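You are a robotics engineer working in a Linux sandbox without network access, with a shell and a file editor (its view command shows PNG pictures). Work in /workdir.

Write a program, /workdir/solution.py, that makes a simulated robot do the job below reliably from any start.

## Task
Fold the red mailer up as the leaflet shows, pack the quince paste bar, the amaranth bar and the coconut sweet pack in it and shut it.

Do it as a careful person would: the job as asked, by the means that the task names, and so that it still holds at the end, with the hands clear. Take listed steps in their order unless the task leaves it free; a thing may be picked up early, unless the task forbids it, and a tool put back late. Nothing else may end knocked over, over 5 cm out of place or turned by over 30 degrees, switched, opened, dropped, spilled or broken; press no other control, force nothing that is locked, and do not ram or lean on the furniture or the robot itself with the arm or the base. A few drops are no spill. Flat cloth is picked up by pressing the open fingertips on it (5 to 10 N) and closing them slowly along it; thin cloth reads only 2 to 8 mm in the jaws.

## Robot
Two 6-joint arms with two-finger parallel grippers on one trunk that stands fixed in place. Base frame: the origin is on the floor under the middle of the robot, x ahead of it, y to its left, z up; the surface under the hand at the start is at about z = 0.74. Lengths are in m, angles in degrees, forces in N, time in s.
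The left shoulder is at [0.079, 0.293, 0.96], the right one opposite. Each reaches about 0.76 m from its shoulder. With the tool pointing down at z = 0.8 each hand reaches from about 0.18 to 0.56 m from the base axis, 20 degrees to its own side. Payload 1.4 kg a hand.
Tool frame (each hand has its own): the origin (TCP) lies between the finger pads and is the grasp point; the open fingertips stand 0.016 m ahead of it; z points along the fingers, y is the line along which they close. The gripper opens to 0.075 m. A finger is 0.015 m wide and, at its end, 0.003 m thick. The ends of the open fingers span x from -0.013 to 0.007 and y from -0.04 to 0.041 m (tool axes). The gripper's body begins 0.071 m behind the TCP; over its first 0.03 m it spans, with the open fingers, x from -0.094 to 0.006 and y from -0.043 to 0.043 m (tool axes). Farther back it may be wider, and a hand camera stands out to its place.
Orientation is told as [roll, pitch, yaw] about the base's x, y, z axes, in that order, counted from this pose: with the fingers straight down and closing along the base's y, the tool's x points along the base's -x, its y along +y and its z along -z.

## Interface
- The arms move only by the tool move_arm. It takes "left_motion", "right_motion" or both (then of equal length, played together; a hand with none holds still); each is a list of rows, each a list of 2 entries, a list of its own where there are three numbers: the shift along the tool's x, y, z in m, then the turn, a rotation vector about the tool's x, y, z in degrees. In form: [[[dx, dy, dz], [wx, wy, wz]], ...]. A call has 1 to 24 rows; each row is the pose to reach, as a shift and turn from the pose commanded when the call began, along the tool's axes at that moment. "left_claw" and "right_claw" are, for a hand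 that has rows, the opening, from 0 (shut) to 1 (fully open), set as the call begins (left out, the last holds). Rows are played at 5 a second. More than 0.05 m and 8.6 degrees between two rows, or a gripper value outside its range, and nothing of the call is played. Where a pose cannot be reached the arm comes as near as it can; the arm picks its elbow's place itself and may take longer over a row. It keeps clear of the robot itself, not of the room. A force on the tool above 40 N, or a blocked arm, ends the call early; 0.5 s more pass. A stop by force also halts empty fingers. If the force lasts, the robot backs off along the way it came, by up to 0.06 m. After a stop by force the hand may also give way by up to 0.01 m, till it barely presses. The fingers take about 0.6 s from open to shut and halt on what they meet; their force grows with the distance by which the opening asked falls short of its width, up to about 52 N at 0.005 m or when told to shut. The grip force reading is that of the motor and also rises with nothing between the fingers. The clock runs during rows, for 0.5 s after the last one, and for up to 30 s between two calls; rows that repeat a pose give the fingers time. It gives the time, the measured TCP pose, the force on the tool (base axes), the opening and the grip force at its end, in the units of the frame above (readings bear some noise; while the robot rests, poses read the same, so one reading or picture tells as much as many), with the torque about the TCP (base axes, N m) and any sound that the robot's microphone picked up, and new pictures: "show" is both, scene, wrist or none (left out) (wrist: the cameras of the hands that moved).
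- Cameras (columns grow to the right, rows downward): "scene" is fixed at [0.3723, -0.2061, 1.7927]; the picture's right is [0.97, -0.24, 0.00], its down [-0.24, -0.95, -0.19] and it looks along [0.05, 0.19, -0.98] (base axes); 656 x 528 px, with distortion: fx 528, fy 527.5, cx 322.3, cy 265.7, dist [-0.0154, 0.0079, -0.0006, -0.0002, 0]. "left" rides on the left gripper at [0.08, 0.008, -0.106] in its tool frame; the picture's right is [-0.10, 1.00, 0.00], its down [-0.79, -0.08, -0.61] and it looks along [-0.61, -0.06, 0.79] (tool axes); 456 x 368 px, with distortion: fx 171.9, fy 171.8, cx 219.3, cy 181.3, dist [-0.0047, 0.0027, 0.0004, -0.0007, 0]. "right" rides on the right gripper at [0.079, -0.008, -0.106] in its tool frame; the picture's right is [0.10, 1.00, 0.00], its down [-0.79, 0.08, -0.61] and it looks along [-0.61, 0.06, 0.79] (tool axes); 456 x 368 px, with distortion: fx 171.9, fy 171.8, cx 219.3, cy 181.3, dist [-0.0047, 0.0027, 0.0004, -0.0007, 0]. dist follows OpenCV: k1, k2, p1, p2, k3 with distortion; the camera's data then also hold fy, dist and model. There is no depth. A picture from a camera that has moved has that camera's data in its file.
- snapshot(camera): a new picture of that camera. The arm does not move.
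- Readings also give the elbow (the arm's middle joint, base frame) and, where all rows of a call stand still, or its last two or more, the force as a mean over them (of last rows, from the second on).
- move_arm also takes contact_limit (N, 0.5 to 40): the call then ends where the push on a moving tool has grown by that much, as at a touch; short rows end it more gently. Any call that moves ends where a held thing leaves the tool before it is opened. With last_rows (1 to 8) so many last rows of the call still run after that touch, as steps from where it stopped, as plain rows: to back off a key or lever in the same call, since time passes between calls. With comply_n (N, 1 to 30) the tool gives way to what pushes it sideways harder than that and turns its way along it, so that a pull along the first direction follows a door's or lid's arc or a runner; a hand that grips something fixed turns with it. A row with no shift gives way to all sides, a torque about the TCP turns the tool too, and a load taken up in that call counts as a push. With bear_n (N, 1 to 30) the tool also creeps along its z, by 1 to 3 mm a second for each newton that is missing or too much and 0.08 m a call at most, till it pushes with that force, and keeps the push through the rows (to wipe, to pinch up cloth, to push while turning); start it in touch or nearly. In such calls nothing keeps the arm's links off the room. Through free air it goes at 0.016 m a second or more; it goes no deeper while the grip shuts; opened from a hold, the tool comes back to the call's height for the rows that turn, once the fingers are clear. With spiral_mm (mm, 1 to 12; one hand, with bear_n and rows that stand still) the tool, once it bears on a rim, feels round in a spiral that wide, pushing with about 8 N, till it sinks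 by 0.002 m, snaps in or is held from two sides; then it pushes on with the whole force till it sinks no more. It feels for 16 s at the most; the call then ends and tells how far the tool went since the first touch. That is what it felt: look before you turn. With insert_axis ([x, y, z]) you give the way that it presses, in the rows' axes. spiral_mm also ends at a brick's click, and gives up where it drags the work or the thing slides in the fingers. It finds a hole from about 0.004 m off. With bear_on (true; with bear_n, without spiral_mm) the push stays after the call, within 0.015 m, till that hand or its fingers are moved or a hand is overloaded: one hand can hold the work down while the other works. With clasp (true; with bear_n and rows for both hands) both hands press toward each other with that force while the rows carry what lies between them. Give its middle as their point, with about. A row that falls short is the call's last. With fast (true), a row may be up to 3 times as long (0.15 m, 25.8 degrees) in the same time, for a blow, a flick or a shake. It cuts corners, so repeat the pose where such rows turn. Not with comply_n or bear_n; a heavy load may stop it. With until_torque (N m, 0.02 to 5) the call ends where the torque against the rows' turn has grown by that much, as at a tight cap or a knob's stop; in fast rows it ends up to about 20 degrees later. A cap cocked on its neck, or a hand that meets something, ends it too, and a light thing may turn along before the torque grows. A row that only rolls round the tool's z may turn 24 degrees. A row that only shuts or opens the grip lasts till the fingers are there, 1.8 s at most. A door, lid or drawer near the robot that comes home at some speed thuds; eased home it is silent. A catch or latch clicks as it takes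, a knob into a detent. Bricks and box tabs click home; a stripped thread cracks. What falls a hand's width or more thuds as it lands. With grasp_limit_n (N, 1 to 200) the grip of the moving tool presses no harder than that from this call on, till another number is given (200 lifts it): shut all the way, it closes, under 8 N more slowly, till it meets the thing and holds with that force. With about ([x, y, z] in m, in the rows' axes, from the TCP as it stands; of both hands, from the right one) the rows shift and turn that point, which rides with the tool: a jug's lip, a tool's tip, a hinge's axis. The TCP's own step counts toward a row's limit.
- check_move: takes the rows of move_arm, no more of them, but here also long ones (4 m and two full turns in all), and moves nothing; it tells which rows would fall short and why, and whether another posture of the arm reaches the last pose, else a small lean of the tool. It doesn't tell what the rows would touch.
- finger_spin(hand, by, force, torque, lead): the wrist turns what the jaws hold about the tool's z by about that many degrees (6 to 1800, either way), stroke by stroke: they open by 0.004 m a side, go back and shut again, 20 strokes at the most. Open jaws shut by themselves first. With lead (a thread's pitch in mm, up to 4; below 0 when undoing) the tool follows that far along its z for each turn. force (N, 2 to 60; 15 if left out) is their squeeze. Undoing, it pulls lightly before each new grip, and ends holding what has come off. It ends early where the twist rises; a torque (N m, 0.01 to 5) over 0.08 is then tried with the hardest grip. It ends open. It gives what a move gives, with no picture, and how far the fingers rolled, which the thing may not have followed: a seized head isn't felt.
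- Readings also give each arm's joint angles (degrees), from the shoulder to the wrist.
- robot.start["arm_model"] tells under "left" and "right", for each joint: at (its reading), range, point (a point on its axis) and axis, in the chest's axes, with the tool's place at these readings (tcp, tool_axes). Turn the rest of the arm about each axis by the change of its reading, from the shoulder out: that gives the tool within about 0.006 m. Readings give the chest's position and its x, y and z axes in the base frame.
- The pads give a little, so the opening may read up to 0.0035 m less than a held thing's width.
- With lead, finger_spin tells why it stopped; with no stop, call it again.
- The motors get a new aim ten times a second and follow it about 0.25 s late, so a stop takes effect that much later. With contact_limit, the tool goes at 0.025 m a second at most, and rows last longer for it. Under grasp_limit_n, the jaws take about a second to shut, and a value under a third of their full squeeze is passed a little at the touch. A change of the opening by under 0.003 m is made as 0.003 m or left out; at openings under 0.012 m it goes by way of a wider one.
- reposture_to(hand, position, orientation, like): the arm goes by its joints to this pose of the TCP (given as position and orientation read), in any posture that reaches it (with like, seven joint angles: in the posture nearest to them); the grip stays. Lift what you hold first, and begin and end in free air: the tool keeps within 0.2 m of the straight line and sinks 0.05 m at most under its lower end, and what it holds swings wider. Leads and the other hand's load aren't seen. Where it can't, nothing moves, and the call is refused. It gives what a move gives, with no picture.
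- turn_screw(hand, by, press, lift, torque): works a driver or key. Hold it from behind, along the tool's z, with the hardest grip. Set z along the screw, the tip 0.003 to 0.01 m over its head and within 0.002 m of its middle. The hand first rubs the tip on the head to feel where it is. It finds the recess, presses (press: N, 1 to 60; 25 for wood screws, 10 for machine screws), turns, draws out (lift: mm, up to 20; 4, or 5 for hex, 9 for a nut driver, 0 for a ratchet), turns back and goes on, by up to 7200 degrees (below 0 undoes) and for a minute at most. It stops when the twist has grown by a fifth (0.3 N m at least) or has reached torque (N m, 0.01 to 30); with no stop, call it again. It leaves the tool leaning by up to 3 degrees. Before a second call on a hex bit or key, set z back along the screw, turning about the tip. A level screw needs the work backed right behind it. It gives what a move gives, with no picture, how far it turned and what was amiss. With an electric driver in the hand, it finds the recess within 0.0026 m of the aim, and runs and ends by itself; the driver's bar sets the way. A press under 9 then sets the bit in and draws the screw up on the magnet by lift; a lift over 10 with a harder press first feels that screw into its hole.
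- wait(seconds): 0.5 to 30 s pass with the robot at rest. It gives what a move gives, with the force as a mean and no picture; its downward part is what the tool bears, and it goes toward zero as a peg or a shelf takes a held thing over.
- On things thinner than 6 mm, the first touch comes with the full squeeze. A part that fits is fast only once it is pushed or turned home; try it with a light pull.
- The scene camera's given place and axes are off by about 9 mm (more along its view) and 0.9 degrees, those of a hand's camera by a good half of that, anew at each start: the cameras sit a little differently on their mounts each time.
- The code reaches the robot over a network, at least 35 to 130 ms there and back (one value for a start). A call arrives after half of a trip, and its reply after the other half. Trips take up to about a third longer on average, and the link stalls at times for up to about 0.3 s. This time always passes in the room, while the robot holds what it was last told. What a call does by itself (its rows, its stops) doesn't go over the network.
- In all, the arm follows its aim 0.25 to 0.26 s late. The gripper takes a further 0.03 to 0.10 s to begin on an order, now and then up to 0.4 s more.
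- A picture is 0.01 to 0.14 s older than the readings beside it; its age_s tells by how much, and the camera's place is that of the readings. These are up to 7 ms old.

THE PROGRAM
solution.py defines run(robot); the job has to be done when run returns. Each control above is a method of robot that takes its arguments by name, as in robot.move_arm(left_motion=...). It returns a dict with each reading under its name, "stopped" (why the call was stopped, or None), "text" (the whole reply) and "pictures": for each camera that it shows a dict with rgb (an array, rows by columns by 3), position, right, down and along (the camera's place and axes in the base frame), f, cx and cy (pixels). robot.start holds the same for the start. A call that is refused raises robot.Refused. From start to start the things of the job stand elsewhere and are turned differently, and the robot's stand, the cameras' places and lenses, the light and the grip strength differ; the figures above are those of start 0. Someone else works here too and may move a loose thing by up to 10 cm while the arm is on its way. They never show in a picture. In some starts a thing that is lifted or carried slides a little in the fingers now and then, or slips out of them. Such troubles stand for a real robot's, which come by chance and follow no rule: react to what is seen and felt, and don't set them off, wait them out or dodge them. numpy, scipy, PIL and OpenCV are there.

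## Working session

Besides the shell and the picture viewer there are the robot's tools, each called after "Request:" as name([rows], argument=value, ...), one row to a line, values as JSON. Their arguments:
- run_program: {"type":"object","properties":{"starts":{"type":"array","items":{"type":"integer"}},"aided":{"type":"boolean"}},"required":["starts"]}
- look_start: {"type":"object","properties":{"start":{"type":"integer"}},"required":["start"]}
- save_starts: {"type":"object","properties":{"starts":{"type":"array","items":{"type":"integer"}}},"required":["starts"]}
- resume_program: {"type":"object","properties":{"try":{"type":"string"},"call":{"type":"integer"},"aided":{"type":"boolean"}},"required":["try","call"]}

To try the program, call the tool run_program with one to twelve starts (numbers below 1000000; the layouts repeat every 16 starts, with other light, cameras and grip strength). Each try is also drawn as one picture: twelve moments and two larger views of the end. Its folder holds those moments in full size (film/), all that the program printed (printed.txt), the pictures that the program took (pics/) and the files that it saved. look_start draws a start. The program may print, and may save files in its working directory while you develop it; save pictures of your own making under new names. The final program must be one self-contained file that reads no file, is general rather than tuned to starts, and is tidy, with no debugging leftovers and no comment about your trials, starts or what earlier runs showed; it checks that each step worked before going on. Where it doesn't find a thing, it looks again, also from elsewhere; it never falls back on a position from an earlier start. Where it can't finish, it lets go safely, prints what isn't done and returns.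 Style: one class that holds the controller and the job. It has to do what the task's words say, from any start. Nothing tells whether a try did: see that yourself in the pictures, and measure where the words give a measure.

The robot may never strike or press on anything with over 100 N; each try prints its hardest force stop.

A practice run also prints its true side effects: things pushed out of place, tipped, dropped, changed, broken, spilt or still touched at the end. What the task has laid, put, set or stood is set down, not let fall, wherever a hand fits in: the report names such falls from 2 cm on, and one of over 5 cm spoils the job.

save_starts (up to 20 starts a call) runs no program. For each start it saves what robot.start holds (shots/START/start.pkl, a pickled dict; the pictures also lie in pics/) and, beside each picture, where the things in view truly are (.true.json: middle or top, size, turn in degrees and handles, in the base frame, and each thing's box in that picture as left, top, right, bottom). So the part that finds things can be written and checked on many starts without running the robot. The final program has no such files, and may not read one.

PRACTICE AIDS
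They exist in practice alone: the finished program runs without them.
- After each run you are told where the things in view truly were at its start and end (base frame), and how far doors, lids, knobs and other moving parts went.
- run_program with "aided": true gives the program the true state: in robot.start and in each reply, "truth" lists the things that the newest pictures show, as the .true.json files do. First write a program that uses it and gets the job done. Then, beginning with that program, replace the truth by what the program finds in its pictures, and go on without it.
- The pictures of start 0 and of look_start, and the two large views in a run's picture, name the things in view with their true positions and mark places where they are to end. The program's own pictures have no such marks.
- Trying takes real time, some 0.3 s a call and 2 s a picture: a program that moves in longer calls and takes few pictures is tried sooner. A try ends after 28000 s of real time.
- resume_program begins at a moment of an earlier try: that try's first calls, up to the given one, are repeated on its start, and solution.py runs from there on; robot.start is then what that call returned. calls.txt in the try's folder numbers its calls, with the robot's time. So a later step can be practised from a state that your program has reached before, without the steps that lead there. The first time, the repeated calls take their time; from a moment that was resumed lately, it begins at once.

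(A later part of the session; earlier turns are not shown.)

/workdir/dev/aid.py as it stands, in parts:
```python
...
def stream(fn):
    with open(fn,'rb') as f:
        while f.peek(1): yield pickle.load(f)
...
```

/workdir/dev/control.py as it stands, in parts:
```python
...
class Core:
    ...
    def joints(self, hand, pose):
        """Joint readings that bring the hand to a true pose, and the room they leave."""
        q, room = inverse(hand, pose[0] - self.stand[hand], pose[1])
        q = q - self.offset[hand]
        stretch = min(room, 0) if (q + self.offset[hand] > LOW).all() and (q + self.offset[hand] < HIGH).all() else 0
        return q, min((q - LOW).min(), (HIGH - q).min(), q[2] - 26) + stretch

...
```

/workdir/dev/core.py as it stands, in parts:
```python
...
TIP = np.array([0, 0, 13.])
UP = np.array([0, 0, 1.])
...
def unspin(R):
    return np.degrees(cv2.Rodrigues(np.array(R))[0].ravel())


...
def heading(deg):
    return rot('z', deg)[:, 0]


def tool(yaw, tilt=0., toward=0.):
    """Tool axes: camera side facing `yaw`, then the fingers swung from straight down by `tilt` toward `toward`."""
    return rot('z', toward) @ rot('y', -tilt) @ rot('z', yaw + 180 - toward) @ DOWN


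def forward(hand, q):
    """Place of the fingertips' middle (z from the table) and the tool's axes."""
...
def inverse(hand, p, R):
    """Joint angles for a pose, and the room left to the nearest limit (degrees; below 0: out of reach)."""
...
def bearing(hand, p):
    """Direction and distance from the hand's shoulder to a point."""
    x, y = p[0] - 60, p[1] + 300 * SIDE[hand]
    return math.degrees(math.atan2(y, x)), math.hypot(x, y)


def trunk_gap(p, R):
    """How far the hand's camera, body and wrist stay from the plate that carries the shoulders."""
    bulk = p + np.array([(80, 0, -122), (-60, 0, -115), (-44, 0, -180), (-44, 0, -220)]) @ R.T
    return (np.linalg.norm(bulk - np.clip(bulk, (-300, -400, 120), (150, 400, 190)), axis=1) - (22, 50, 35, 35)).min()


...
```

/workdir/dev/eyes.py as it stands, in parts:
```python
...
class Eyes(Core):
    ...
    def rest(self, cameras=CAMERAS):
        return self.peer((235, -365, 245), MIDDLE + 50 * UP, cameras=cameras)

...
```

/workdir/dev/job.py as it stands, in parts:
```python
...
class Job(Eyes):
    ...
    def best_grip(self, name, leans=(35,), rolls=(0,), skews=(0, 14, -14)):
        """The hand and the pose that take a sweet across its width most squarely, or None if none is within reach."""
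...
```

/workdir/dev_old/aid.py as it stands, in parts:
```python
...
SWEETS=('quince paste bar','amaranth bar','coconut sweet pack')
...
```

```bash
cd /workdir; grep -n "" runs/098_start41/show.txt | sed -n 10,45p | cut -c1-190; echo; grep -h "T=-" runs/09[0-8]*/log.txt runs/08*/log.txt | cut -c1-100 | awk '{print}' | grep "B=" | head -20; grep -l "T=-" runs/*/log.txt
```

```text
10:#68 down r(-75,-80,8) e(-5,-0,-6) F(-0,-1,4) o0  |-3,1,-0 r0,0,-1
11:#77 down l(-89,181,6) e(-4,-4,-8) F(-1,0,4) o0  |3,1,0 r-0,-0,1
12:#77 down r(-73,-78,7) e(-3,2,-7) F(-1,-0,4) o0  |3,1,0 r-0,-0,1
13:#103 press r(29,-80,-1) e(-1,-5,11) F(3,0,23) o75  |-1,2,0 r-0,-0,0
14:#104 shut r(29,-79,-1) e(-1,-7,11) F(1,-3,21) o68  |-0,-0,0 r0,0,-0
15:#105 rolled r(29,-68,20) e(-1,-12,17) F(-1,-2,12) o54 F=10 |-0,-0,0 r0,-0,-0
16:#109 press l(24,246,0) e(-6,5,13) F(0,3,23) o75 F=10 |-1,-3,0 r-0,-0,-0
17:#110 shut l(23,245,0) e(-7,5,13) F(3,4,23) o69 F=10 |-2,-2,0 r-0,0,-0
18:#111 rolled l(25,232,16) e(-5,9,14) F(-1,1,13) o43 F=10 T=13 |-1,0,0 r-0,0,0
19:#123 in l(1,194,147) e(1,4,-3) F(-2,1,-2) o75 B=24 F=10 L=13 T=16 |0,3,2 r1,-0,-0
20:#124 in l(-2,190,89) e(-2,3,-2) F(2,1,-4) o75 B=17 F=10 L=5 T=15 |0,3,1 r1,-0,-0
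21:#125 swept l(-0,16,147) e(-0,10,3) F(6,-3,4) o24 B=101 F=10 L=5 |0,3,0 r0,0,-0
22:#126 mid l(-4,8,128) e(-4,-0,11) F(-1,-0,5) o75 B=121 F=10 L=2 T=-98 |0,3,-0 r0,0,-0
23:#126  r(-2,-21,0) e(-2,9,14) F(-1,-2,8) o0 B=121 F=10 L=2 T=-98 |0,3,-0 r0,0,-0
24:#127 deep l(-1,12,36) e(-1,-5,19) F(-3,9,16) o0 B=146 F=10 L=-8 T=-68 lbe=-25 rbe=-25 |0,3,0 r0,-0,-0
25:#128 deep l(-1,9,32) e(-1,-4,20) F(-2,10,19) o0 B=151 F=10 L=-14 T=-68 lbe=-41 rbe=-41 |0,3,0 r0,-0,-0
26:#129 deep l(-1,5,25) e(-1,-4,17) F(-2,10,16) o0 B=159 F=10 L=-27 T=-68 lbe=-70 rbe=-70 |0,2,0 r-0,-0,-0
27:#130 deep l(-2,4,23) e(-2,-2,20) F(-1,14,21) o0 B=161 F=10 L=-30 T=-68 lbe=-77 rbe=-77 |0,2,0 r0,-0,-0
28:#131 deep l(-2,4,22) e(-2,-1,22) F(-2,15,24) o0 B=162 F=10 L=-31 T=-68 lbe=-79 rbe=-79 |0,2,0 r-0,-0,-0
29:#132 top l(-2,3,21) e(-2,-1,22) F(-0,14,23) o0 B=162 F=10 L=-31 T=-68 lbe=-79 rbe=-79 |0,2,0 r-0,-0,-0
30:#133 off l(1,120,50) e(1,-0,0) F(0,-1,-1) o0 B=96 F=10 L=-14 T=-68 lbe=-45 rbe=-45 |0,2,0 r0,-0,-0
31:#146 up r(-26,-48,49) e(2,-8,-9) F(-1,-5,2) o24 B=96 F=93 L=-14 T=-68 lbe=-45 rbe=-45 |-1,0,0 r0,0,0
32:#150 top r(-27,-24,31) e(1,-4,-0) F(-1,-7,4) o0 B=96 F=137 L=-14 T=-68 lbe=-45 lfe=-5 rbe=-45 rfe=-5 |-1,0,0 r0,0,-0
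33:#164 pinched l(-42,-52,37) e(-2,-0,-1) F(1,-2,0) o3 B=90 F=101 L=-14 T=-68 lbe=-45 rbe=-45 |-2,4,0 r-0,0,-0
34:#165 turned l(-39,-52,36) e(1,-1,-2) F(3,4,-0) o3 B=88 F=100 L=-14 T=-68 lbe=-45 rbe=-45 |2,1,1 r-1,-0,0
35:#176 hold l(-52,-11,6) e(3,-1,10) F(-6,-4,24) o0 B=88 F=78 L=-14 T=-68 lbe=-45 rbe=-45 |0,-2,0 r-0,0,-0
36:#178 front r(70,-29,29) e(2,0,-2) F(1,1,-0) o0 B=88 F=74 L=-14 T=-68 lbe=-45 rbe=-45 rfe=128 |0,-2,0 r-0,-0,-0
37:#182 back r(68,24,27) e(1,0,-0) F(1,-1,1) o0 B=88 F=74 L=-14 T=-68 lbe=-45 rbe=132 rfe=71 |1,-2,0 r-0,-0,-0
38:#194 hold r(54,-12,4) e(-1,-2,8) F(6,-5,24) o0 B=88 F=74 L=-14 T=-68 lbe=-45 rbe=73 rfe=71 |-0,-1,0 r-0,0,-0
39:#196 front l(-69,-29,32) e(-1,2,-1) F(-0,2,-1) o0 B=88 F=73 L=-14 T=-68 lbe=-45 lfe=132 rbe=73 rfe=71 |-1,-1,0 r-0,0,-0
40:#200 back l(-69,24,26) e(-1,-1,-1) F(-1,-2,1) o0 B=89 F=73 L=-14 T=-68 lbe=133 lfe=73 rbe=73 rfe=71 |-1,-0,0 r-0,-0,-0
41:#213 pinch l(-54,-57,36) e(1,2,1) F(-1,-2,1) o3 B=88 F=89 L=-15 T=-68 lbe=74 lfe=73 rbe=73 rfe=71 |-0,3,1 r-0,-0,0
42:#214 lift l(-55,-53,70) e(-0,2,2) F(-2,-2,-0) o3 B=88 F=82 L=-15 T=-68 lbe=74 lfe=73 rbe=73 rfe=71 |-2,-2,18 r-17,0,1
43:#215 under r(158,-32,24) e(2,0,-4) F(2,2,-3) o48 B=87 F=85 L=-15 T=-68 lbe=73 lfe=73 rbe=72 rfe=71 ri=3 ro=6 rt=3 |-10,-4,18 r-15,1,1
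44:#216 lowered r(158,-32,24) e(2,0,-4) F(0,1,-2) o48 B=86 F=89 L=-15 T=-68 lbe=73 lfe=73 rbe=72 rfe=71 ri=6 ro=9 rt=7 |-2,4,1 r-0,-0,1
45:#217 half r(146,-25,67) e(13,7,-12) F(5,3,-5) o49 B=84 F=85 L=-15 T=-68 lbe=73 lfe=73 lo=1 rbe=74 rfe=74 ri=9 ro=28 rt=17 |2,10,3 r-1,-1,0

look B=96 L=-14 T=-68(3) lbe=-45 rbe=-45(-49) [396. -69.  -1.] err [ 1. -0. -0.] 0.83 1s
runs/074_start5/log.txt
runs/098_start41/log.txt
```

View /workdir/runs/098_start41/film.png

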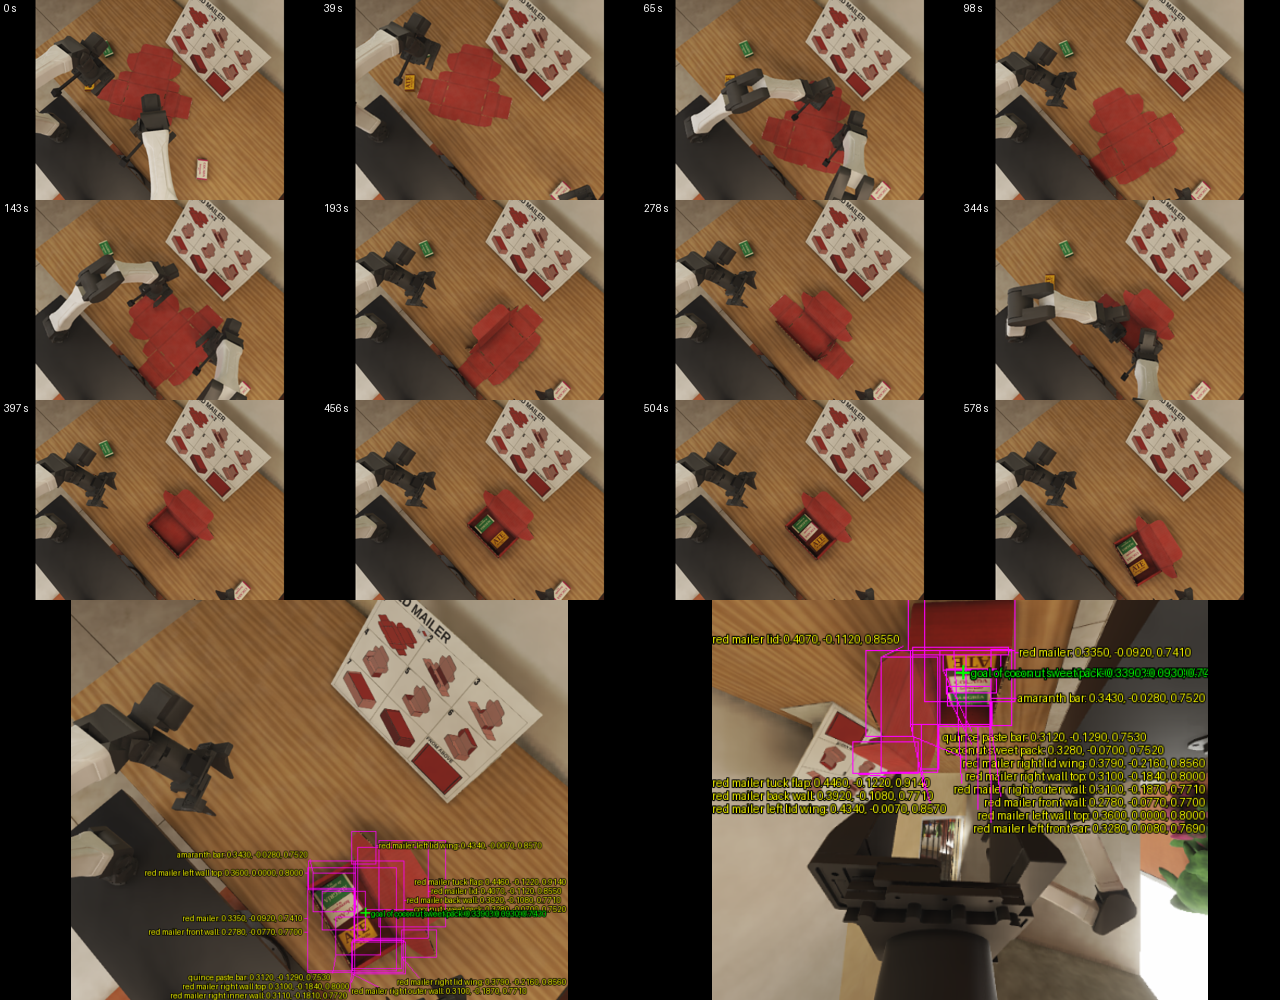

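```bash
cd /workdir; for d in runs/09[0-8]_start* runs/08[0-9]_start*; do [ -f $d/show.txt ] && grep -E " (swept|mid) " $d/show.txt | head -2 | grep "B=" | sed -E 's/#[0-9]+ //; s/ \|.*//' | tr '\n' ' ' | sed "s|^|$(basename $d) |" | cut -c1-200; echo; done | grep -v '^$'; sed -n 1,200p runs/098_start41/moves.txt | grep -E "^  12[2-7] "; cat dev/geo.py | sed -n 1,91p
```

```text
091_start1 swept l(0,9,142) e(0,3,-1) F(6,-4,4) o24 B=104 F=19 L=4 T=4 mid l(0,6,120) e(0,-2,4) F(1,0,3) o75 B=117 F=19 L=5 T=8 
091_start18 swept r(-2,16,144) e(-2,10,1) F(-6,-4,4) o24 B=101 F=13 L=5 T=7 mid r(-1,7,122) e(-1,-1,5) F(0,1,4) o75 B=118 F=13 L=6 T=18 
091_start20 swept r(-0,16,143) e(-0,10,-0) F(4,8,1) o24 B=101 F=8 L=5 T=5 mid r(-1,6,121) e(-1,-2,4) F(-0,1,3) o75 B=119 F=8 L=6 T=16 
091_start28 swept l(0,13,147) e(0,7,4) F(-1,3,1) o24 B=100 F=10 L=6 T=4 mid l(-1,8,121) e(-1,-0,4) F(-0,0,4) o75 B=117 F=10 L=6 T=8 
098_start32 swept r(-16,-12,151) e(-16,-17,8) F(4,4,8) o25 B=109 F=15 L=5 T=-8 mid r(-0,7,123) e(-0,-1,6) F(1,1,3) o75 B=117 F=15 L=6 T=-2 
098_start34 swept r(-6,8,141) e(-6,2,-2) F(8,6,-2) o25 B=107 F=14 L=4 rfe=4 mid r(-0,8,118) e(-0,1,2) F(2,1,4) o75 B=120 F=14 L=6 T=11 rfe=4 
098_start35 swept l(0,12,149) e(0,6,5) F(0,4,4) o23 B=101 F=11 L=5 mid l(-2,6,124) e(-2,-2,7) F(1,-0,4) o74 B=118 F=11 L=6 T=12 
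098_start39 swept r(-6,2,142) e(-6,-4,-1) F(7,7,-0) o24 B=107 F=14 L=3 T=-1 mid r(1,7,122) e(1,-1,5) F(1,1,4) o75 B=117 F=14 L=6 T=6 
098_start40 swept l(0,14,144) e(0,8,1) F(-5,6,1) o24 B=101 F=11 L=6 T=4 mid l(0,8,121) e(0,-0,4) F(3,-0,2) o75 B=117 F=11 L=5 T=6 
098_start41 swept l(-0,16,147) e(-0,10,3) F(6,-3,4) o24 B=101 F=10 L=5 mid l(-4,8,128) e(-4,-0,11) F(-1,-0,5) o75 B=121 F=10 L=2 T=-98 
098_start42 swept r(-1,10,147) e(-1,4,3) F(3,6,-2) o24 B=102 F=11 L=7 T=6 mid r(1,4,125) e(1,-3,8) F(-0,1,3) o75 B=118 F=11 L=6 T=9 
098_start43 swept r(0,16,143) e(0,10,0) F(4,5,-0) o25 B=102 F=15 L=5 T=6 mid r(2,8,121) e(2,0,4) F(3,1,3) o75 B=119 F=15 L=6 T=15 
098_start45 swept r(-0,12,143) e(-0,6,-1) F(3,6,1) o24 B=102 F=19 L=6 T=4 mid r(-1,5,119) e(-1,-3,2) F(-1,-0,4) o74 B=119 F=19 L=6 T=10 
098_start46 swept l(5,11,146) e(5,6,3) F(-2,4,7) o23 B=100 F=19 L=6 T=7 mid l(-1,9,118) e(-1,1,1) F(0,1,5) o75 B=118 F=19 L=5 T=14 
088_start1 swept l(4,6,148) e(4,0,5) F(1,3,7) o24 B=101 F=18 L=7 T=5 mid l(1,8,122) e(1,-0,5) F(-1,1,3) o74 B=115 F=18 L=5 T=8 
088_start11 swept r(0,15,143) e(0,9,-0) F(6,8,-2) o24 B=101 F=13 L=6 T=8 mid r(-0,7,122) e(-0,-1,6) F(3,1,4) o75 B=119 F=13 L=6 T=12 
088_start3 swept l(-1,11,147) e(-1,6,3) F(2,2,4) o24 B=101 F=17 L=6 T=5 mid l(-2,5,121) e(-2,-3,5) F(1,-0,1) o74 B=118 F=17 L=6 T=11 
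088_start9 swept l(-4,16,143) e(-4,11,-0) F(-4,5,-1) o24 B=101 F=18 L=6 T=6 mid l(-0,6,122) e(-0,-2,5) F(1,0,4) o75 B=117 F=18 L=6 T=9 
089_start1 swept l(7,-2,151) e(7,-8,7) F(-2,4,9) o24 B=104 F=18 L=7 T=-3 mid l(2,7,122) e(2,-1,5) F(-1,2,4) o74 B=115 F=18 L=6 T=6 
089_start16 swept r(-1,7,144) e(-1,2,0) F(-6,-5,1) o24 B=104 F=16 L=5 T=7 mid r(-0,7,121) e(-0,-1,5) F(1,2,3) o75 B=117 F=16 L=6 T=8 
089_start28 swept l(-4,14,146) e(-4,8,2) F(6,-3,4) o26 B=100 F=20 L=5 T=7 mid l(-5,7,123) e(-5,-1,6) F(-0,1,3) o75 B=117 F=20 L=5 T=15 
089_start29 swept r(-0,12,146) e(-0,6,2) F(4,7,0) o24 B=101 F=21 L=7 T=6 mid r(-0,5,121) e(-0,-3,4) F(1,0,3) o75 B=118 F=21 L=6 T=9 
089_start30 swept l(8,-3,145) e(8,-9,2) F(-8,7,0) o25 B=108 F=9 L=4 mid l(-0,6,124) e(-0,-2,8) F(1,2,3) o75 B=116 F=9 L=5 T=9 
089_start31 swept l(-1,13,145) e(-1,8,1) F(2,2,0) o25 B=101 F=15 L=6 T=6 mid l(-3,6,119) e(-3,-2,2) F(-0,1,3) o75 B=119 F=15 L=6 T=10 
  122 raise_back:140 r e[-2  8 14] dq[ 0.  -1.1  0.4  0.1 -3.6  0.8] F[-1 -2  8] l e[-2  2  1] dq[-0.3 -0.8  1.  -0.4  0.3  0. ] F[-1  0  1]
  123 raise_back:141 l e[ 1  4 -3] dq[-0.2 -0.2  0.2 -0.1  1.2 -0.4] F[-2  1 -2]
  124 raise_back:142 l e[-2  3 -2] dq[-0.4 -0.4  1.  -0.7  0.6 -0.2] F[ 2  1 -4]
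  125 raise_back:143 l e[ 0 10  4] dq[-0.3 -0.4 -0.2  1.8  1.4 -0.9] F[ 6 -3  4]
  126 raise_back:144 l e[-3 -1 12] dq[-0.1 -0.7  0.2 -1.1 -2.5  0.7] F[-1  0  5]
  127 raise_back:146 l e[-1 -5 18] dq[-0.7 -1.5  0.4  0.  -4.1  0.9] F[-3  9 16]
"""Articulated mailer + gripper models, clearance and a painter's viewer (box frame, mm)."""
import numpy as np,cv2
from k2 import *
def _sym(h): return h+[(-u,v) for u,v in h[::-1] if u]
# name: (parent, point on hinge, axis, outline)
PAN={'base':(None,None,None,_sym([(98.2,-59),(98.2,59)])),
 'F':('base',(0,-59),(-1,0),_sym([(0,-107.5),(5,-108.7),(9,-112),(10.3,-117),(96,-117),(96,-59)])),
 'B':('base',(0,59),(1,0),_sym([(96,59),(96,116.9)])),
 'L':('B',(0,116.9),(1,0),_sym([(88.3,116.9),(88.3,231.6)])),
 'T':('L',(0,231.6),(1,0),_sym([(83.5,231.6),(83.5,264.5),(82,272),(77.6,278.6),(71,283),(63.5,284.5)]))}
for k,s in (('r',1),('l',-1)):
    m=lambda P:[(s*u,v) for u,v in P][::s]
    ear=[(94.8,62.5),(146,62.5),(150,67),(150,99.5),(125,113.5),(94.8,115.3)]
    PAN[k+'fe']=('F',(s*94.8,0),(0,-s),m([(u,-v) for u,v in ear][::-1]))
    PAN[k+'be']=('B',(s*94.8,0),(0,-s),m(ear))
    PAN[k+'o']=('base',(s*98.2,0),(0,-s),m([(98.2,-60.5),(156.3,-60.5),(156.3,60.5),(98.2,60.5)]))
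    PAN[k+'t']=(k+'o',(s*156.3,0),(0,-s),m([(156.3,-57),(163,-57),(163,57),(156.3,57)]))
    PAN[k+'i']=(k+'t',(s*163,0),(0,-s),m([(163,-56.7),(219.5,-53.5),(219.5,53.5),(163,56.7)]))
    PAN[k+'w']=('L',(s*87,0),(0,-s),m([(87,120),(97,122),(110,131),(122,145),(132,159),(137,172),(137,208),(87,225)]))
def frames(A):
    T={'base':(np.eye(3),np.zeros(3))}
    for n,(par,pt,ax,_) in PAN.items():
        if par:
            R=cv2.Rodrigues(np.radians(A.get(n,0.))*np.array([*ax,0.]))[0];c=np.array([*pt,1.5]);Rp,tp=T[par]
            T[n]=(Rp@R,tp+Rp@(c-R@c))
    return T
def pt(A,n,u,v,z=1.5):
    R,t=frames(A)[n];return R@[u,v,z]+t
def hand_pts(h,op):
    """surface points in the tool frame, origin at the fingertips' middle; op: opening in mm"""
    P=[];L=[]
    for s in (1,-1):
        for d in np.r_[0:30:3,30:88:6]:
            th=np.interp(d,[0,25,45,68,87],[3,7,16,28,28]);x0=max(-94,np.interp(d,[0,69],[-6,-94]))
            for x in np.linspace(x0,7,max(2,int((7-x0)/6))):
                for y in (op/2,min(op/2+th,max(48,op/2+3))): P.append((x,s*y,-d));L.append('fin%+d'%s)
    for d in (87,100,117,140):
        for x in np.linspace(-94,6,11):
            for y in np.linspace(-48,48,11):
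                if d==87 or abs(y)>47 or x<-93 or x>5: P.append((x,y,-d));L.append('body')
    for d in range(150,230,15):
        for a in np.arange(0,6.28,.4): P.append((-44+35*np.cos(a),35*np.sin(a),-d));L.append('wrist')
    c=np.array([80,8 if h=='left' else -8,-122.])
    for d in np.array(np.meshgrid(*[[-13,0,13]]*3)).reshape(3,-1).T: P.append(c+d);L.append('cam')
    for k in np.linspace(0,1,9): P.append(c*k+(1-k)*np.array([0,0,-140]));L.append('cam')
    return np.array(P,float),np.array(L)
def clear(A,h,p,R,op,other=None):
    """least distance of the hand from each panel and the table"""
    P,L=hand_pts(h,op);W=P@R.T+p;out={}
    i=W[:,2].argmin();out['table']=(W[i,2],L[i])
    for n,(Rn,tn) in frames(A).items():
        Q=(W-tn)@Rn;O=np.array(PAN[n][3],float);a=O;b=np.roll(O,-1,0);e=b-a
        w=Q[:,None,:2]-a;t=np.clip((w*e).sum(2)/(e*e).sum(1),0,1);d=np.linalg.norm(w-t[...,None]*e,axis=2).min(1)
        ins=(((a[:,1]>Q[:,1:2])!=(b[:,1]>Q[:,1:2]))&(w[...,0]<e[:,0]*w[...,1]/(e[:,1]+1e-9))).sum(1)%2==1
        D=np.hypot(np.where(ins,0,d),Q[:,2]-1.5)-1.5;i=D.argmin();out[n]=(D[i],L[i])
    if other is not None:
        P2,L2=hand_pts(other[0],other[3]);W2=P2@other[2].T+other[1]
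        from scipy.spatial import cKDTree
        d,j=cKDTree(W2).query(W);i=d.argmin();out['hand']=(d[i],L[i]+'/'+L2[j[i]])
    return out
def near(A,h,p,R,op,other=None,lim=12):
    return ' '.join(f"{k}:{d:.0f}({l})" for k,(d,l) in clear(A,h,np.array(p,float),R,op,other).items() if d<(lim if k!='hand' else 60))
def hand_faces(h,op):
    from scipy.spatial import ConvexHull
    P,L=hand_pts(h,op);F=[]
    for l in ('fin+1','fin-1','body','wrist','cam'):
        Q=P[L==l]
        if l=='cam': Q=Q[:27]
        F+=[Q[s] for s in ConvexHull(Q,qhull_options='Qt').simplices]
    return F
def view(A,hands,az=-60,el=25,size=(420,340),sc=.85,c=(0,20,90),box=None,txt=''):
    """orthographic z-buffered view; hands: (h,p,R,op)"""
    d=-(Rz(az)@Ry(-el)@[1,0,0]);r=Rz(az)@[0,1,0];dn=np.cross(d,r);M=np.array([r,dn,d])
    im=np.full((size[1],size[0],3),235,np.uint8);zb=np.full(im.shape[:2],1e9);yy,xx=np.mgrid[:size[1],:size[0]]
    def draw(W,col,edge):
        X=(W-c)@M.T*sc+[size[0]/2,size[1]/2,0];n=sum(np.cross(X[i]-X[0],X[i+1]-X[0]) for i in range(1,len(X)-1));n=n/(np.linalg.norm(n)+1e-9)
        m=np.zeros(im.shape[:2],np.uint8);q=[(X[:,:2]*16).astype(np.int32)];cv2.fillPoly(m,q,1,shift=4)
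        if edge: cv2.polylines(m,q,True,2,1,shift=4)
        z=np.clip(X[0,2]-(n[0]*(xx-X[0,0])+n[1]*(yy-X[0,1]))/(n[2] if abs(n[2])>1e-3 else 1e-3),X[:,2].min(),X[:,2].max());k=(m>0)&(z<zb)
        im[k]=np.array(col)*(.55+.45*abs(n@[.3,.5,.81]));im[k&(m==2)]=0;zb[k]=z[k]
    draw(np.array([[-300,-170,-.5],[300,-170,-.5],[300,330,-.5],[-300,330,-.5]]),(170,210,235),1)
    Rb,tb=box or (np.eye(3),np.zeros(3))
    for n,(R,t) in frames(A).items():
        O=np.array(PAN[n][3],float);draw((np.c_[O,O[:,0]*0+1.5]@R.T+t)@Rb.T+tb,(70,70,240),1)
    for h,p,R,op in hands:
        for f in hand_faces(h,op): draw(f@R.T+p,(150,200,120) if h=='left' else (220,160,120),0)
    cv2.putText(im,txt,(4,14),0,.45,(0,0,0),1)
    return im
def sheet(ims,fn,cols=3):
    ims=ims+[ims[0]*0]*(-len(ims)%cols)
    cv2.imwrite(fn,np.vstack([np.hstack(ims[i:i+cols]) for i in range(0,len(ims),cols)]))
```

```bash
cd /workdir; grep -E "^  (27[1-4]|28[5-7]|299|30[01]) " runs/098_start39/moves.txt; grep -E "^(272|273|286|287|300|301)[ :.]" runs/098_start39/calls.txt | cut -c1-600; grep -l "meet the robot" runs/*/log.txt runs/*/printed.txt; cat dev/chk.py
```

```text
  272 take:373 l e[-2  0 28] dq[-1.  -7.8 -2.5  9.5 -1.6 -2.8] F[ 1 -2  0]
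  273 take:374 l e[-2  0 60] dq[ -1.  -18.8  -4.6  22.6  -1.6  -2.8] F[ 1 -1  0]
  274 take:378 l e[0 0 0] dq[ 0.  0.  0. -0.  0. -0.] F[0 0 1]
  286 take:373 l e[-1  1 26] dq[ 0.1 -7.1 -2.7  9.7  0.1 -0.4] F[-1  0  1]
  287 take:374 l e[-1  1 58] dq[  0.2 -18.1  -4.8  22.8   0.2  -0.4] F[ 1 -1  1]
  300 take:373 l e[ 0  0 27] dq[ 0.  -7.5 -2.8 10.4  0.1  0.1] F[1 0 2]
  301 take:374 l e[ 0 -1 57] dq[  0.1 -18.1  -4.6  23.    0.2   0.2] F[0 0 2]
272 408.9 s move_arm
273 409.7 s move_arm
286 426.9 s move_arm
287 427.7 s move_arm
300 444.9 s move_arm
301 445.8 s move_arm
runs/098_start39/log.txt
runs/037_start12/printed.txt
runs/040_start12/printed.txt
runs/071_start7/printed.txt
runs/080_start8/printed.txt
runs/098_start39/printed.txt
"""clearance of hands+forearms from the mailer, table, trunk, each other (box frame)"""
from core import *
import geo
from scipy.spatial import cKDTree
def ring(a,b,r,n=5):
    d=(b-a)/np.linalg.norm(b-a);e=np.cross(d,[.3,.5,.81]);e/=np.linalg.norm(e);f=np.cross(d,e)
    return [a+(b-a)*k+r*(e*np.cos(t)+f*np.sin(t)) for k in np.linspace(0,1,n) for t in np.arange(0,6.28,.6)]
_H={}
def body(h,p,R,op,box):
    pw,Rw=box[0]@p+box[1],box[0]@R
    q,room=inverse(h,pw,Rw);M=MIRROR if h=='left' else np.eye(3)
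    turn=rot('z',q[0]);sh=np.array([60,-300,220.])
    el=sh+turn@([20,0,0]+rot('y',q[1])@[0,0,264]);j4=el+turn@rot('y',q[1]+q[2]-90)@[245,0,60]
    j5=j4+turn@rot('y',q[1]+q[2]+q[3]-180)@[0,0,-74]
    arm=np.array(ring(j5,j4,35,4)+ring(j4,el,35,14))@M
    if (h,op) not in _H: _H[h,op]=geo.hand_pts(h,op)
    P,L=_H[h,op]
    return np.vstack([P@R.T+p,(arm-box[1])@box[0]]),np.r_[L,['arm']*len(arm)],q,room
def gaps(A,h,p,R,op,box,other=None,skip=(),tipfree=12):
    p=np.array(p,float);W,L,q,room=body(h,p,R,op,box);out={}
    far=((p-W)@R[:,2]>tipfree)|(L=='arm')|(L=='cam');Wf,Lf=W[far],L[far]
    i=Wf[:,2].argmin();out['table']=(Wf[i,2],Lf[i])
    X=W@box[0].T+box[1];d=np.hypot(np.maximum(X[:,0]-150,0),np.maximum(abs(X[:,2]-150)-30,0))+np.maximum(abs(X[:,1])-400,0);i=d.argmin();out['trunk']=(d[i],L[i])
    for n,(Rn,tn) in geo.frames(A).items():
        if n in skip: continue
        Q=(Wf-tn)@Rn;k=np.where(abs(Q[:,2]-1.5)<45)[0]
        if not len(k): continue
        Q=Q[k];O=np.array(geo.PAN[n][3],float);a=O;b=np.roll(O,-1,0);e=b-a
        w=Q[:,None,:2]-a;t=np.clip((w*e).sum(2)/(e*e).sum(1),0,1);d=np.linalg.norm(w-t[...,None]*e,axis=2).min(1)
        ins=(((a[:,1]>Q[:,1:2])!=(b[:,1]>Q[:,1:2]))&(w[...,0]<e[:,0]*w[...,1]/(e[:,1]+1e-9))).sum(1)%2==1
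        D=np.hypot(np.where(ins,0,d),Q[:,2]-1.5)-1.5;i=D.argmin();out[n]=(D[i],Lf[k[i]])
    if other is not None:
        W2,L2,_,_=body(other[0],np.array(other[1],float),other[2],other[3],box)
        d,j=cKDTree(W2).query(W);i=d.argmin();out['hand']=(d[i],L[i]+'/'+L2[j[i]])
    out['room']=(room,str(q.round().astype(int)))
    return out
def txt(g,lim=15): return ' '.join(f"{k}:{d:.0f}({l})" for k,(d,l) in g.items() if d<(lim if k not in('hand','trunk') else 40))
def BOX(x,y,yaw): return rot('z',yaw),np.array([x,y,0.])
```

```bash
cd /workdir; sed -n 150,413p dev/sight.py
```

```text
    return which, depth


def match_edges(view, frames, reach):
    """Seeks the mailer's edges within `reach` pixels of where the model has them.
    Gives the points, their panels, the directions searched and the offsets found (nan: no such edge there)."""
    Rs, ts = (np.array(x)[RIM_PANEL] for x in zip(*frames.values()))
    P, along = np.einsum('nij,nj->ni', Rs, RIM_POINT) + ts, np.einsum('nij,nj->ni', Rs, RIM_ALONG)
    ray = P - view['t']
    far = np.linalg.norm(ray, axis=1)
    out = unit(np.cross(ray, along))
    out *= np.sign((out * np.cross(along, Rs[:, :, 2])).sum(1))[:, None]
    rim = P + Rs[:, :, 2] * np.sign((out * Rs[:, :, 2]).sum(1))[:, None] * CARD / 2
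    aside = out * (1 + 2.5 * far / view['f'])[:, None]
    inner, inner_depth = first_hit(frames, view['t'], P - aside)
    outer, outer_depth = first_hit(frames, view['t'], rim + aside)
    seen = ((inner == RIM_PANEL) | (inner >= 0) & ((1 - inner_depth) * far < 6)) & (ray @ view['R'][:, 2] > .45 * far) & (far > 60)
    skyline = outer < 0
    seen &= skyline | (RIM_CUT & (inner == RIM_PANEL) & ((outer_depth - 1) * far > 12))
    P, along, out, skyline, panel = np.where((skyline & ~RIM_CUT)[:, None], rim, P)[seen], along[seen], out[seen], skyline[seen], RIM_PANEL[seen]
    if not len(P):
        return P, panel, P[:, :2], P[:, 0], skyline
    at = project(view, P)
    normal = unit(project(view, P + along) - at)[:, ::-1] * (1, -1)
    normal *= np.sign((normal * (project(view, P + out) - at)).sum(1))[:, None]
    steps = np.arange(-reach - 3, reach + 3.1, .5)
    rgb = sample(view['image'], at[:, None] + normal[:, None] * steps[:, None])
    card, i = is_card(rgb), np.arange(6, len(steps) - 6)
    ground = ~card & ~is_robot(rgb)
    tint = rgb[..., 1] - .53 * rgb[..., 0]
    crossing = (tint[:, i] < 0) & (tint[:, i + 1] >= 0) & card[:, i - 5] & ground[:, i + 4] & ground[:, i + 6]
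    change = np.abs(np.diff(np.log(rgb[..., :2] + 8), axis=1)).sum(2)
    change = cv2.GaussianBlur(change, (9, 1), 2)
    ridge = (change[:, i] > .035) & (change[:, i] >= change[:, i - 1]) & (change[:, i] > change[:, i + 1]) & card[:, i - 6] & card[:, i + 6]
    window = tint[:, i[:, None] + np.arange(-5, 7)]
    share = np.clip((window[..., -1:] - window) / (window[..., -1:] - window[..., :1] + 1e-6), 0, 1)
    offsets = steps[i] + np.where(skyline[:, None], share.sum(2) / 2 - 2.75, .25)
    cost = np.where(np.where(skyline[:, None], crossing, ridge), np.abs(offsets), np.inf)
    best = cost.argmin(1)
    offset = np.where(np.isfinite(cost.min(1)), offsets[np.arange(len(P)), best], np.nan)
    clear = (card | is_wood(rgb))[:, len(steps) // 2 + np.array([-6, 6])].all(1) | np.isfinite(offset)
    return P[clear], panel[clear], normal[clear], offset[clear], skyline[clear]


def own_share(view, P):
    """For each edge point 1, or a half if a different edge falls on the same spot of the picture."""
    at = project(view, P)
    spacing = 3.5 * view['f'] / np.linalg.norm(P - view['t'], axis=1)
    return 1 - .5 * ((cdist(at, at) < np.maximum(spacing, 2)[:, None]) & (cdist(P, P) > 25)).any(1)


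def pixel_rates(view, P, normal):
    """How the points' pictures move along the normals, per mm of their own movement."""
    at = project(view, P)
    return np.stack([((project(view, P + d * .1) - at) * normal).sum(1) * 10 for d in np.eye(3)], 1)


def twist_rates(rates, P, centre):
    return np.hstack([rates, np.radians(np.cross(P - centre, rates))])


def fit_model(views, angles, box, box_slack, angle_slack, view_slack, reaches=(12, 9, 6, 4, 3, 2.5, 2.5)):
    """Fits the box's pose, the creases named in angle_slack and the cameras' poses to the pictures.
    A slack is how far (mm, degrees) a figure is likely to be off. The views are moved in place."""
    angles, creases = dict(angles), list(angle_slack)
    slack = np.maximum(np.concatenate([box_slack, [angle_slack[c] for c in creases], *view_slack]), 1e-3)
    total, first_view = np.zeros(len(slack)), 6 + len(creases)
    for reach in reaches:
        frames = panel_frames(angles, box)
        H, g, matches = np.diag(slack ** -2.), -total / slack ** 2, []
        for n, view in enumerate(views):
            P, panel, normal, offset, skyline = match_edges(view, frames, reach)
            matches.append((view, P, np.abs(offset) < 1.5))
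            good = np.isfinite(offset)
            P, panel, offset, rates = P[good], panel[good], offset[good], pixel_rates(view, P[good], normal[good])
            J = np.zeros((len(P), len(slack)))
            J[:, :6] = twist_rates(rates, P, box[1])
            J[:, first_view + 6 * n:first_view + 6 * n + 6] = -twist_rates(rates, P, view['t'])
            for k, name in enumerate(creases, 6):
                (R, t), (_, point, axis, _) = frames[name], PANELS[name]
                levers = np.cross(R @ [*axis, 0], P - R @ [*point, 0] - t)
                J[:, k] = CARRIES[NAMES.index(name), panel] * (np.linalg.norm(levers, axis=1) > 10) * np.radians((levers * rates).sum(1))
            weight = np.where(skyline[good], 1., .3 * (reach < 5)) / (1 + (offset / max(.7, reach / 4)) ** 2)
            H += J.T @ (J * weight[:, None])
            g += J.T @ (weight * offset)
        step = np.linalg.solve(H, g)
        total += step
        box = (spin(step[3:6]) @ box[0], box[1] + step[:3])
        for name, change in zip(creases, step[6:]):
            angles[name] = angles.get(name, 0.) + change
        for view, change in zip(views, step[first_view:].reshape(-1, 6)):
            view['R'], view['t'] = spin(change[3:]) @ view['R'], view['t'] + change[:3]
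    return {'angles': angles, 'box': box, 'found': np.concatenate([found for _, _, found in matches]), 'spread': np.linalg.inv(H),
            'support': sum((found - .5) @ own_share(view, P) for view, P, found in matches)}


def covered(view, vote, shapes):
    """The sum of a picture of votes within the outlines of flat or convex shapes."""
    mask, scale = np.zeros(vote.shape, np.uint8), vote.shape[1] / view['image'].shape[1]
    points = np.vstack(shapes)
    ends = np.cumsum([len(shape) for shape in shapes])[:-1]
    pixels = np.int32(np.clip((project(view, points) + .5) * scale - .5, -3e3, 3e3) * 16)
    for outline, depth in zip(np.split(pixels, ends), np.split((points - view['t']) @ view['R'][:, 2], ends)):
        if depth.min() > 10:
            cv2.fillPoly(mask, [cv2.convexHull(outline)], 1, shift=4)
    return cv2.mean(vote, mask)[0] * cv2.countNonZero(mask)


def outlines(angles, box):
    return [np.array(PANELS[name][3]) @ R.T[:2] + t for name, (R, t) in panel_frames(angles, box).items()]


def climb(score, x, steps, gain):
    """Changes one figure at a time, in ever smaller steps, for as long as that raises the score by `gain`."""
    x, best = np.array(x, float), score(x)
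    for size in (1, .5, .25):
        for _ in range(12):
            before = best
            for step in np.diag(steps) * size:
                value, moved = max(((score(x + d), x + d) for d in (step, -step)), key=lambda pair: pair[0])
                if value > best + gain:
                    best, x = value, moved
            if best == before:
                break
    return x


def placed(x, y, yaw):
    return rot('z', yaw), np.array([x, y, 0.])


def figures(box):
    return box[1][0], box[1][1], math.degrees(math.atan2(box[0][1, 0], box[0][0, 0]))


def silhouette(views, angles, box):
    """How well the model covers the card in the pictures, and nothing else."""
    shapes = outlines(angles, box)
    return sum(covered(view, view['small'], shapes) for view in views)


def rough_fit(views, angles, box, creases):
    """Moves the box and turns the creases till the model covers the card in the pictures."""
    def state(x):
        return dict(angles, **dict(zip(creases, x[3:]))), placed(*x[:3])
    return state(climb(lambda x: silhouette(views, *state(x)), [*figures(box), *(angles[c] for c in creases)],
                       [16, 16, 8] + [20] * len(creases), 6))


def aim_view(view, shapes):
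    """Turns a camera, whose direction may be some degrees off, till the model covers the card in its picture."""
    turn = climb(lambda w: covered(dict(view, R=view['R'] @ spin(w)), view['small'], shapes), np.zeros(3), [4, 4, 4], 1)
    view['R'] = view['R'] @ spin(turn)


def top_view(view, image, height=0.):
    """A picture laid on a level plane, in the cells of the table's chart."""
    points = np.stack([CELL_X, CELL_Y, np.full(CELL_X.shape, height)], -1)
    ray = unit(points - view['t'])
    return sample(np.float32(image), np.where(((ray @ view['R'][:, 2] > .4) & (ray[..., 2] < -.3))[..., None], project(view, points), -99))


def best_place(votes, shapes, yaws, allowed=1.):
    """Lays flat shapes on a top view every way. Gives the pose that has most votes within them and fewest round them."""
    size, best = int(np.abs(np.vstack(shapes)).max() / 4) + 12, (-np.inf,)
    for yaw in yaws:
        stamp = np.zeros((2 * size + 1,) * 2, np.uint8)
        for shape in shapes:
            cv2.fillPoly(stamp, [np.int32((shape[:, :2] @ rot('z', yaw)[:2, :2].T / 4 + size)[:, ::-1] * 16)], 1, shift=4)
        stamp = np.float32(2. * stamp - cv2.dilate(stamp, np.ones((9, 9))))
        _, score, _, (j, i) = cv2.minMaxLoc(cv2.matchTemplate(np.pad(np.float32(votes), size), stamp, cv2.TM_CCORR) * allowed)
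        if score > best[0]:
            best = score, (CELL_X[i, j], CELL_Y[i, j], yaw), score / np.abs(stamp).sum()
    return best[1:] if len(best) > 1 else ((0, 0, 0), 0.)


def find_blank(views):
    """The flat blank's pose, and how much of it is seen."""
    votes = np.clip(sum(top_view(view, view['vote']) for view in views), -1, 1)
    return best_place(votes, outlines({}, placed(0, 0, 0)), range(0, 360, 4))


def chart_ground(views):
    """For each cell of the top view, how many pictures show wood there, how many card and how many something else."""
    return [sum(top_view(view, np.abs(view['vote'] - vote) < .1) for view in views) for vote in (-1, 1, -.4)]


def chart_bare(views):
    wood, card, other = chart_ground(views)
    return wood > card + other / 2


def find_edge(views):
    """How far ahead the table begins."""
    wood, card, other = chart_ground(views)
    table = np.where(card > wood + other, -.1, np.sign(wood - card - other))
    return 4. * np.argmin(np.cumsum(table.sum(1))[:100])


def through_opening(view, angles, box):
    """A view with all blacked out but the inside of the box."""
    mask = np.zeros(view['vote'].shape, np.uint8)
    rim = np.array([(u, v, 60) for u, v in both_sides([(90, -57), (90, 57)])]) @ box[0].T + box[1]
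    lid = [shape for name, shape in zip(NAMES, outlines(angles, box)) if CARRIES[NAMES.index('lid'), NAMES.index(name)]]
    for shape in [rim] + lid:
        cv2.fillPoly(mask, [np.int32(np.clip(project(view, shape), -3e3, 3e3) * 16)], int(shape is rim), shift=4)
    return dict(view, image=view['image'] * mask[..., None], vote=view['vote'] * mask)


def find_sweet(views, name, area, boxed=False):
    """A sweet's place and the direction of its length, or None. `area` marks the cells where it may lie."""
    floor = CARD * boxed
    marks, votes = zip(*(map(np.float32, sweet_votes(name, view, boxed)) for view in views))
    marks = cv2.blur(sum(top_view(view, mark, floor + 16) for view, mark in zip(views, marks)), (23, 23))
    laid = sum(top_view(view, vote, floor + 16) for view, vote in zip(views, votes))
    x, share = best_place(laid, [SWEET_CORNERS[[0, 2, 6, 4]]], range(0, 180, 10), np.float32(area & (marks > .008)))
    if share < .3:
        return None
    # A white side in the shade looks like the table, so such votes count mainly on the top.
    doubts = [np.minimum(vote, 0) * .7 * (name == 'coconut sweet pack' and not boxed) for vote in votes]

    def body(x):
        return SWEET_CORNERS @ rot('z', x[2]).T + (*x[:2], floor)

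    def score(x):
        return sum(covered(view, vote - doubt, [body(x)]) + covered(view, doubt, [body(x)[1::2]])
                   for view, vote, doubt in zip(views, votes, doubts))
    x = climb(score, x, [5, 5, 7], 0)
    shown = max(covered(view, np.float32(vote == 1), [body(x)[1::2]]) / (covered(view, np.ones_like(vote), [body(x)[1::2]]) + 30)
                for view, vote in zip(views, votes))
    return x if shown > .4 else None


HOME = inverse('right', np.array([300., -300, 200]), tool(180))[0]
RIG_SLACK = np.array(([.4] * 3 + [3.5] * 3 + [2.5] * 3 + [6] * 3 + [.5] * 3) * 2 + [9, 9, 12, .9, .9, .9])


def arm_errors(rig, hand):
    """An arm's joint offsets, the shift of its foot, and the shift and turn of its camera on the hand."""
    x = rig[15 * HANDS.index(hand):][:15]
    return x[:6], x[6:9] + forward(hand, HOME)[0] - forward(hand, HOME + x[:6])[0], x[9:12], spin(x[12:])


def true_pose(rig, hand, q):
    offset, stand, _, _ = arm_errors(rig, hand)
    p, R = forward(hand, q + offset)
    return p + stand, R


def camera_pose(rig, view):
    R, t = view['told']
    if view['camera'] == 'scene':
        return spin(rig[33:]) @ R, t + rig[30:33]
    (p0, R0), (p, R1) = forward(view['camera'], view['joints']), true_pose(rig, view['camera'], view['joints'])
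    _, _, shift, turn = arm_errors(rig, view['camera'])
    return R1 @ turn @ R0.T @ R, p + R1 @ (R0.T @ (t - p0) + shift)


def glance(eye, target, twist=0.):
    """The hand's pose that has its camera at `eye`, with the target in the clear part of the picture."""
    x, y, z = ray = unit(np.array(target) - eye)
    toward = math.degrees(math.atan2(y, x))
    R = spin(twist * ray) @ tool(toward + 180, math.degrees(math.acos(-z)) - 16, toward)
    return eye - R @ [80, 0, -122], R
```

```bash
cd /workdir/dev; grep -h "meet the robot" ../runs/0*/printed.txt | cut -c1-250 | head -12; cat > /tmp/t.py <<'E'
import sys;sys.path.insert(0,'/workdir/dev')
from aid import *
ck=list(stream('/workdir/runs/098_start39/ckpt.pkl'))
d=[c for c in ck if c[2]==269][0][3]
b=Job.__new__(Job);vars(b).update(d);print(b.offset,b.stand,b.sweets)
name=SWEETS[0]
h,p,R=b.best_grip(name);print(h,p,R)
for z in (0,20,40,60,75):
    q,room=b.joints(h,(p+z*UP,R));P,S=forward(h,q)
    bulk = P + np.array([(80, 0, -122), (-60, 0, -115), (-44, 0, -180), (-44, 0, -220)]) @ S.T
    print(z,q,room,round(trunk_gap(p+z*UP,R)),round(trunk_gap(P,S)),bulk.round().tolist())
E
python /tmp/t.py
```

```text
    > left hand out of reach, approached as far as the arm can: row 7 (row 7: the arm would meet the robot's body; short by 0.012 m and 3.0 degrees)
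    > left hand out of reach, approached as far as the arm can: row 1 (row 1: the arm would meet the robot's body; short by 0.028 m and 8.0 degrees)
    > left hand out of reach, approached as far as the arm can: row 2 (row 2: the arm would meet the robot's body; short by 0.009 m and 0.0 degrees)
   ># 261 left hand out of reach, approached as far as the arm can: row 1 (row 1: the arm would meet the robot's body; short by 0.011 m and 
   ># 262 left hand out of reach, approached as far as the arm can: row 1 (row 1: the arm would meet the robot's body; short by 0.008 m and 
   ># 271 left hand out of reach, approached as far as the arm can: row 1 (row 1: the arm would meet the robot's body; short by 0.011 m and 
   ># 272 left hand out of reach, approached as far as the arm can: row 1 (row 1: the arm would meet the robot's body; short by 0.006 m and 
   ># 281 left hand out of reach, approached as far as the arm can: row 1 (row 1: the arm would meet the robot's body; short by 0.015 m and 
   ># 282 left hand out of reach, approached as far as the arm can: row 1 (row 1: the arm would meet the robot's body; short by 0.007 m and 
   ># 291 left hand out of reach, approached as far as the arm can: row 1 (row 1: the arm would meet the robot's body; short by 0.012 m and 
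   ># 292 left hand out of reach, approached as far as the arm can: row 1 (row 1: the arm would meet the robot's body; short by 0.007 m and 
   ># 301 left hand out of reach, approached as far as the arm can: row 1 (row 1: the arm would meet the robot's body; short by 0.009 m and 
{'left': array([-0.4, -0.2,  0.2,  2.5, -1.8,  1.8]), 'right': array([ 0. , -0.3,  0.4,  2.4,  1.7,  1.2])} {'left': array([12.7,  5. , -4.5]), 'right': array([10.9,  4.7, -3.4])} {'quince paste bar': array([264.5, 492. ,  43. ]), 'amaranth bar': array([409.2, 458.8,  94.2]), 'coconut sweet pack': array([ 416. , -378.5,    2.5])}
left [264.5 492.    7. ] [[-0.4 -0.8  0.3]
 [-0.7  0.5  0.5]
 [-0.6  0.  -0.8]]
0 [-39.7  10.9 161.2 -28.4 101.4  12.2] 13.799179711966616 36 28 [[181.0, 382.0, 64.0], [247.0, 476.0, 144.0], [219.0, 432.0, 186.0], [206.0, 411.0, 217.0]]
20 [-39.7   3.7 160.1 -20.1 101.4  12.2] 14.911072038105061 34 26 [[181.0, 382.0, 84.0], [247.0, 476.0, 164.0], [219.0, 432.0, 206.0], [206.0, 411.0, 238.0]]
40 [-39.7  -2.7 158.4 -12.  101.4  12.2] 16.593553547502268 23 13 [[181.0, 382.0, 104.0], [247.0, 476.0, 184.0], [219.0, 432.0, 226.0], [206.0, 411.0, 258.0]]
60 [-39.7  -8.2 156.2  -4.4 101.4  12.2] 18.77981777038758 19 9 [[181.0, 382.0, 124.0], [247.0, 476.0, 205.0], [219.0, 432.0, 246.0], [206.0, 411.0, 278.0]]
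75 [-39.7 -11.6 154.3   1.  101.4  12.2] 20.708335171574646 19 9 [[181.0, 382.0, 139.0], [247.0, 476.0, 220.0], [219.0, 432.0, 261.0], [206.0, 411.0, 293.0]]
```

```bash
cd /workdir; cat > solution.py <<'E'
import sys;sys.path.insert(0,'/workdir/dev')
from aid import *
def run(robot):
    b=Job(robot);b.rest(())
    rng=np.random.default_rng(0);out=[];h='left';p0,R0=b.sent[h];n=0
    while n<260:
        p=np.array([rng.uniform(190,360),rng.uniform(60,620),7]);cam=rng.uniform(0,360);lean=rng.choice([35,35,35,20,0,42,-20])
        R=tool(cam,lean,cam+180)
        zs=(150,110,75,50,25,0)
        if min(inverse(h,p+z*UP,R)[1] for z in zs[2:])<3: continue
        g=min(trunk_gap(p+z*UP,R) for z in zs[2:])
        if not -15<g<70: continue
        n+=1
        far=p+heading(bearing(h,p)[0])*120
        poses=[(far+75*UP,R)]+[(p+z*UP,R) for z in zs[2:]]
        rows=[[(R0.T@(q-S@TIP-p0+R0@TIP)/1000).tolist(),unspin(R0.T@S).tolist()] for q,S in poses]
        r=robot.check_move(left_motion=rows)
        out.append((poses,r))
        if n<3: print(r)
    pickle.dump(out,open('probe.pkl','wb'))
E
```

```text
(no output)
```

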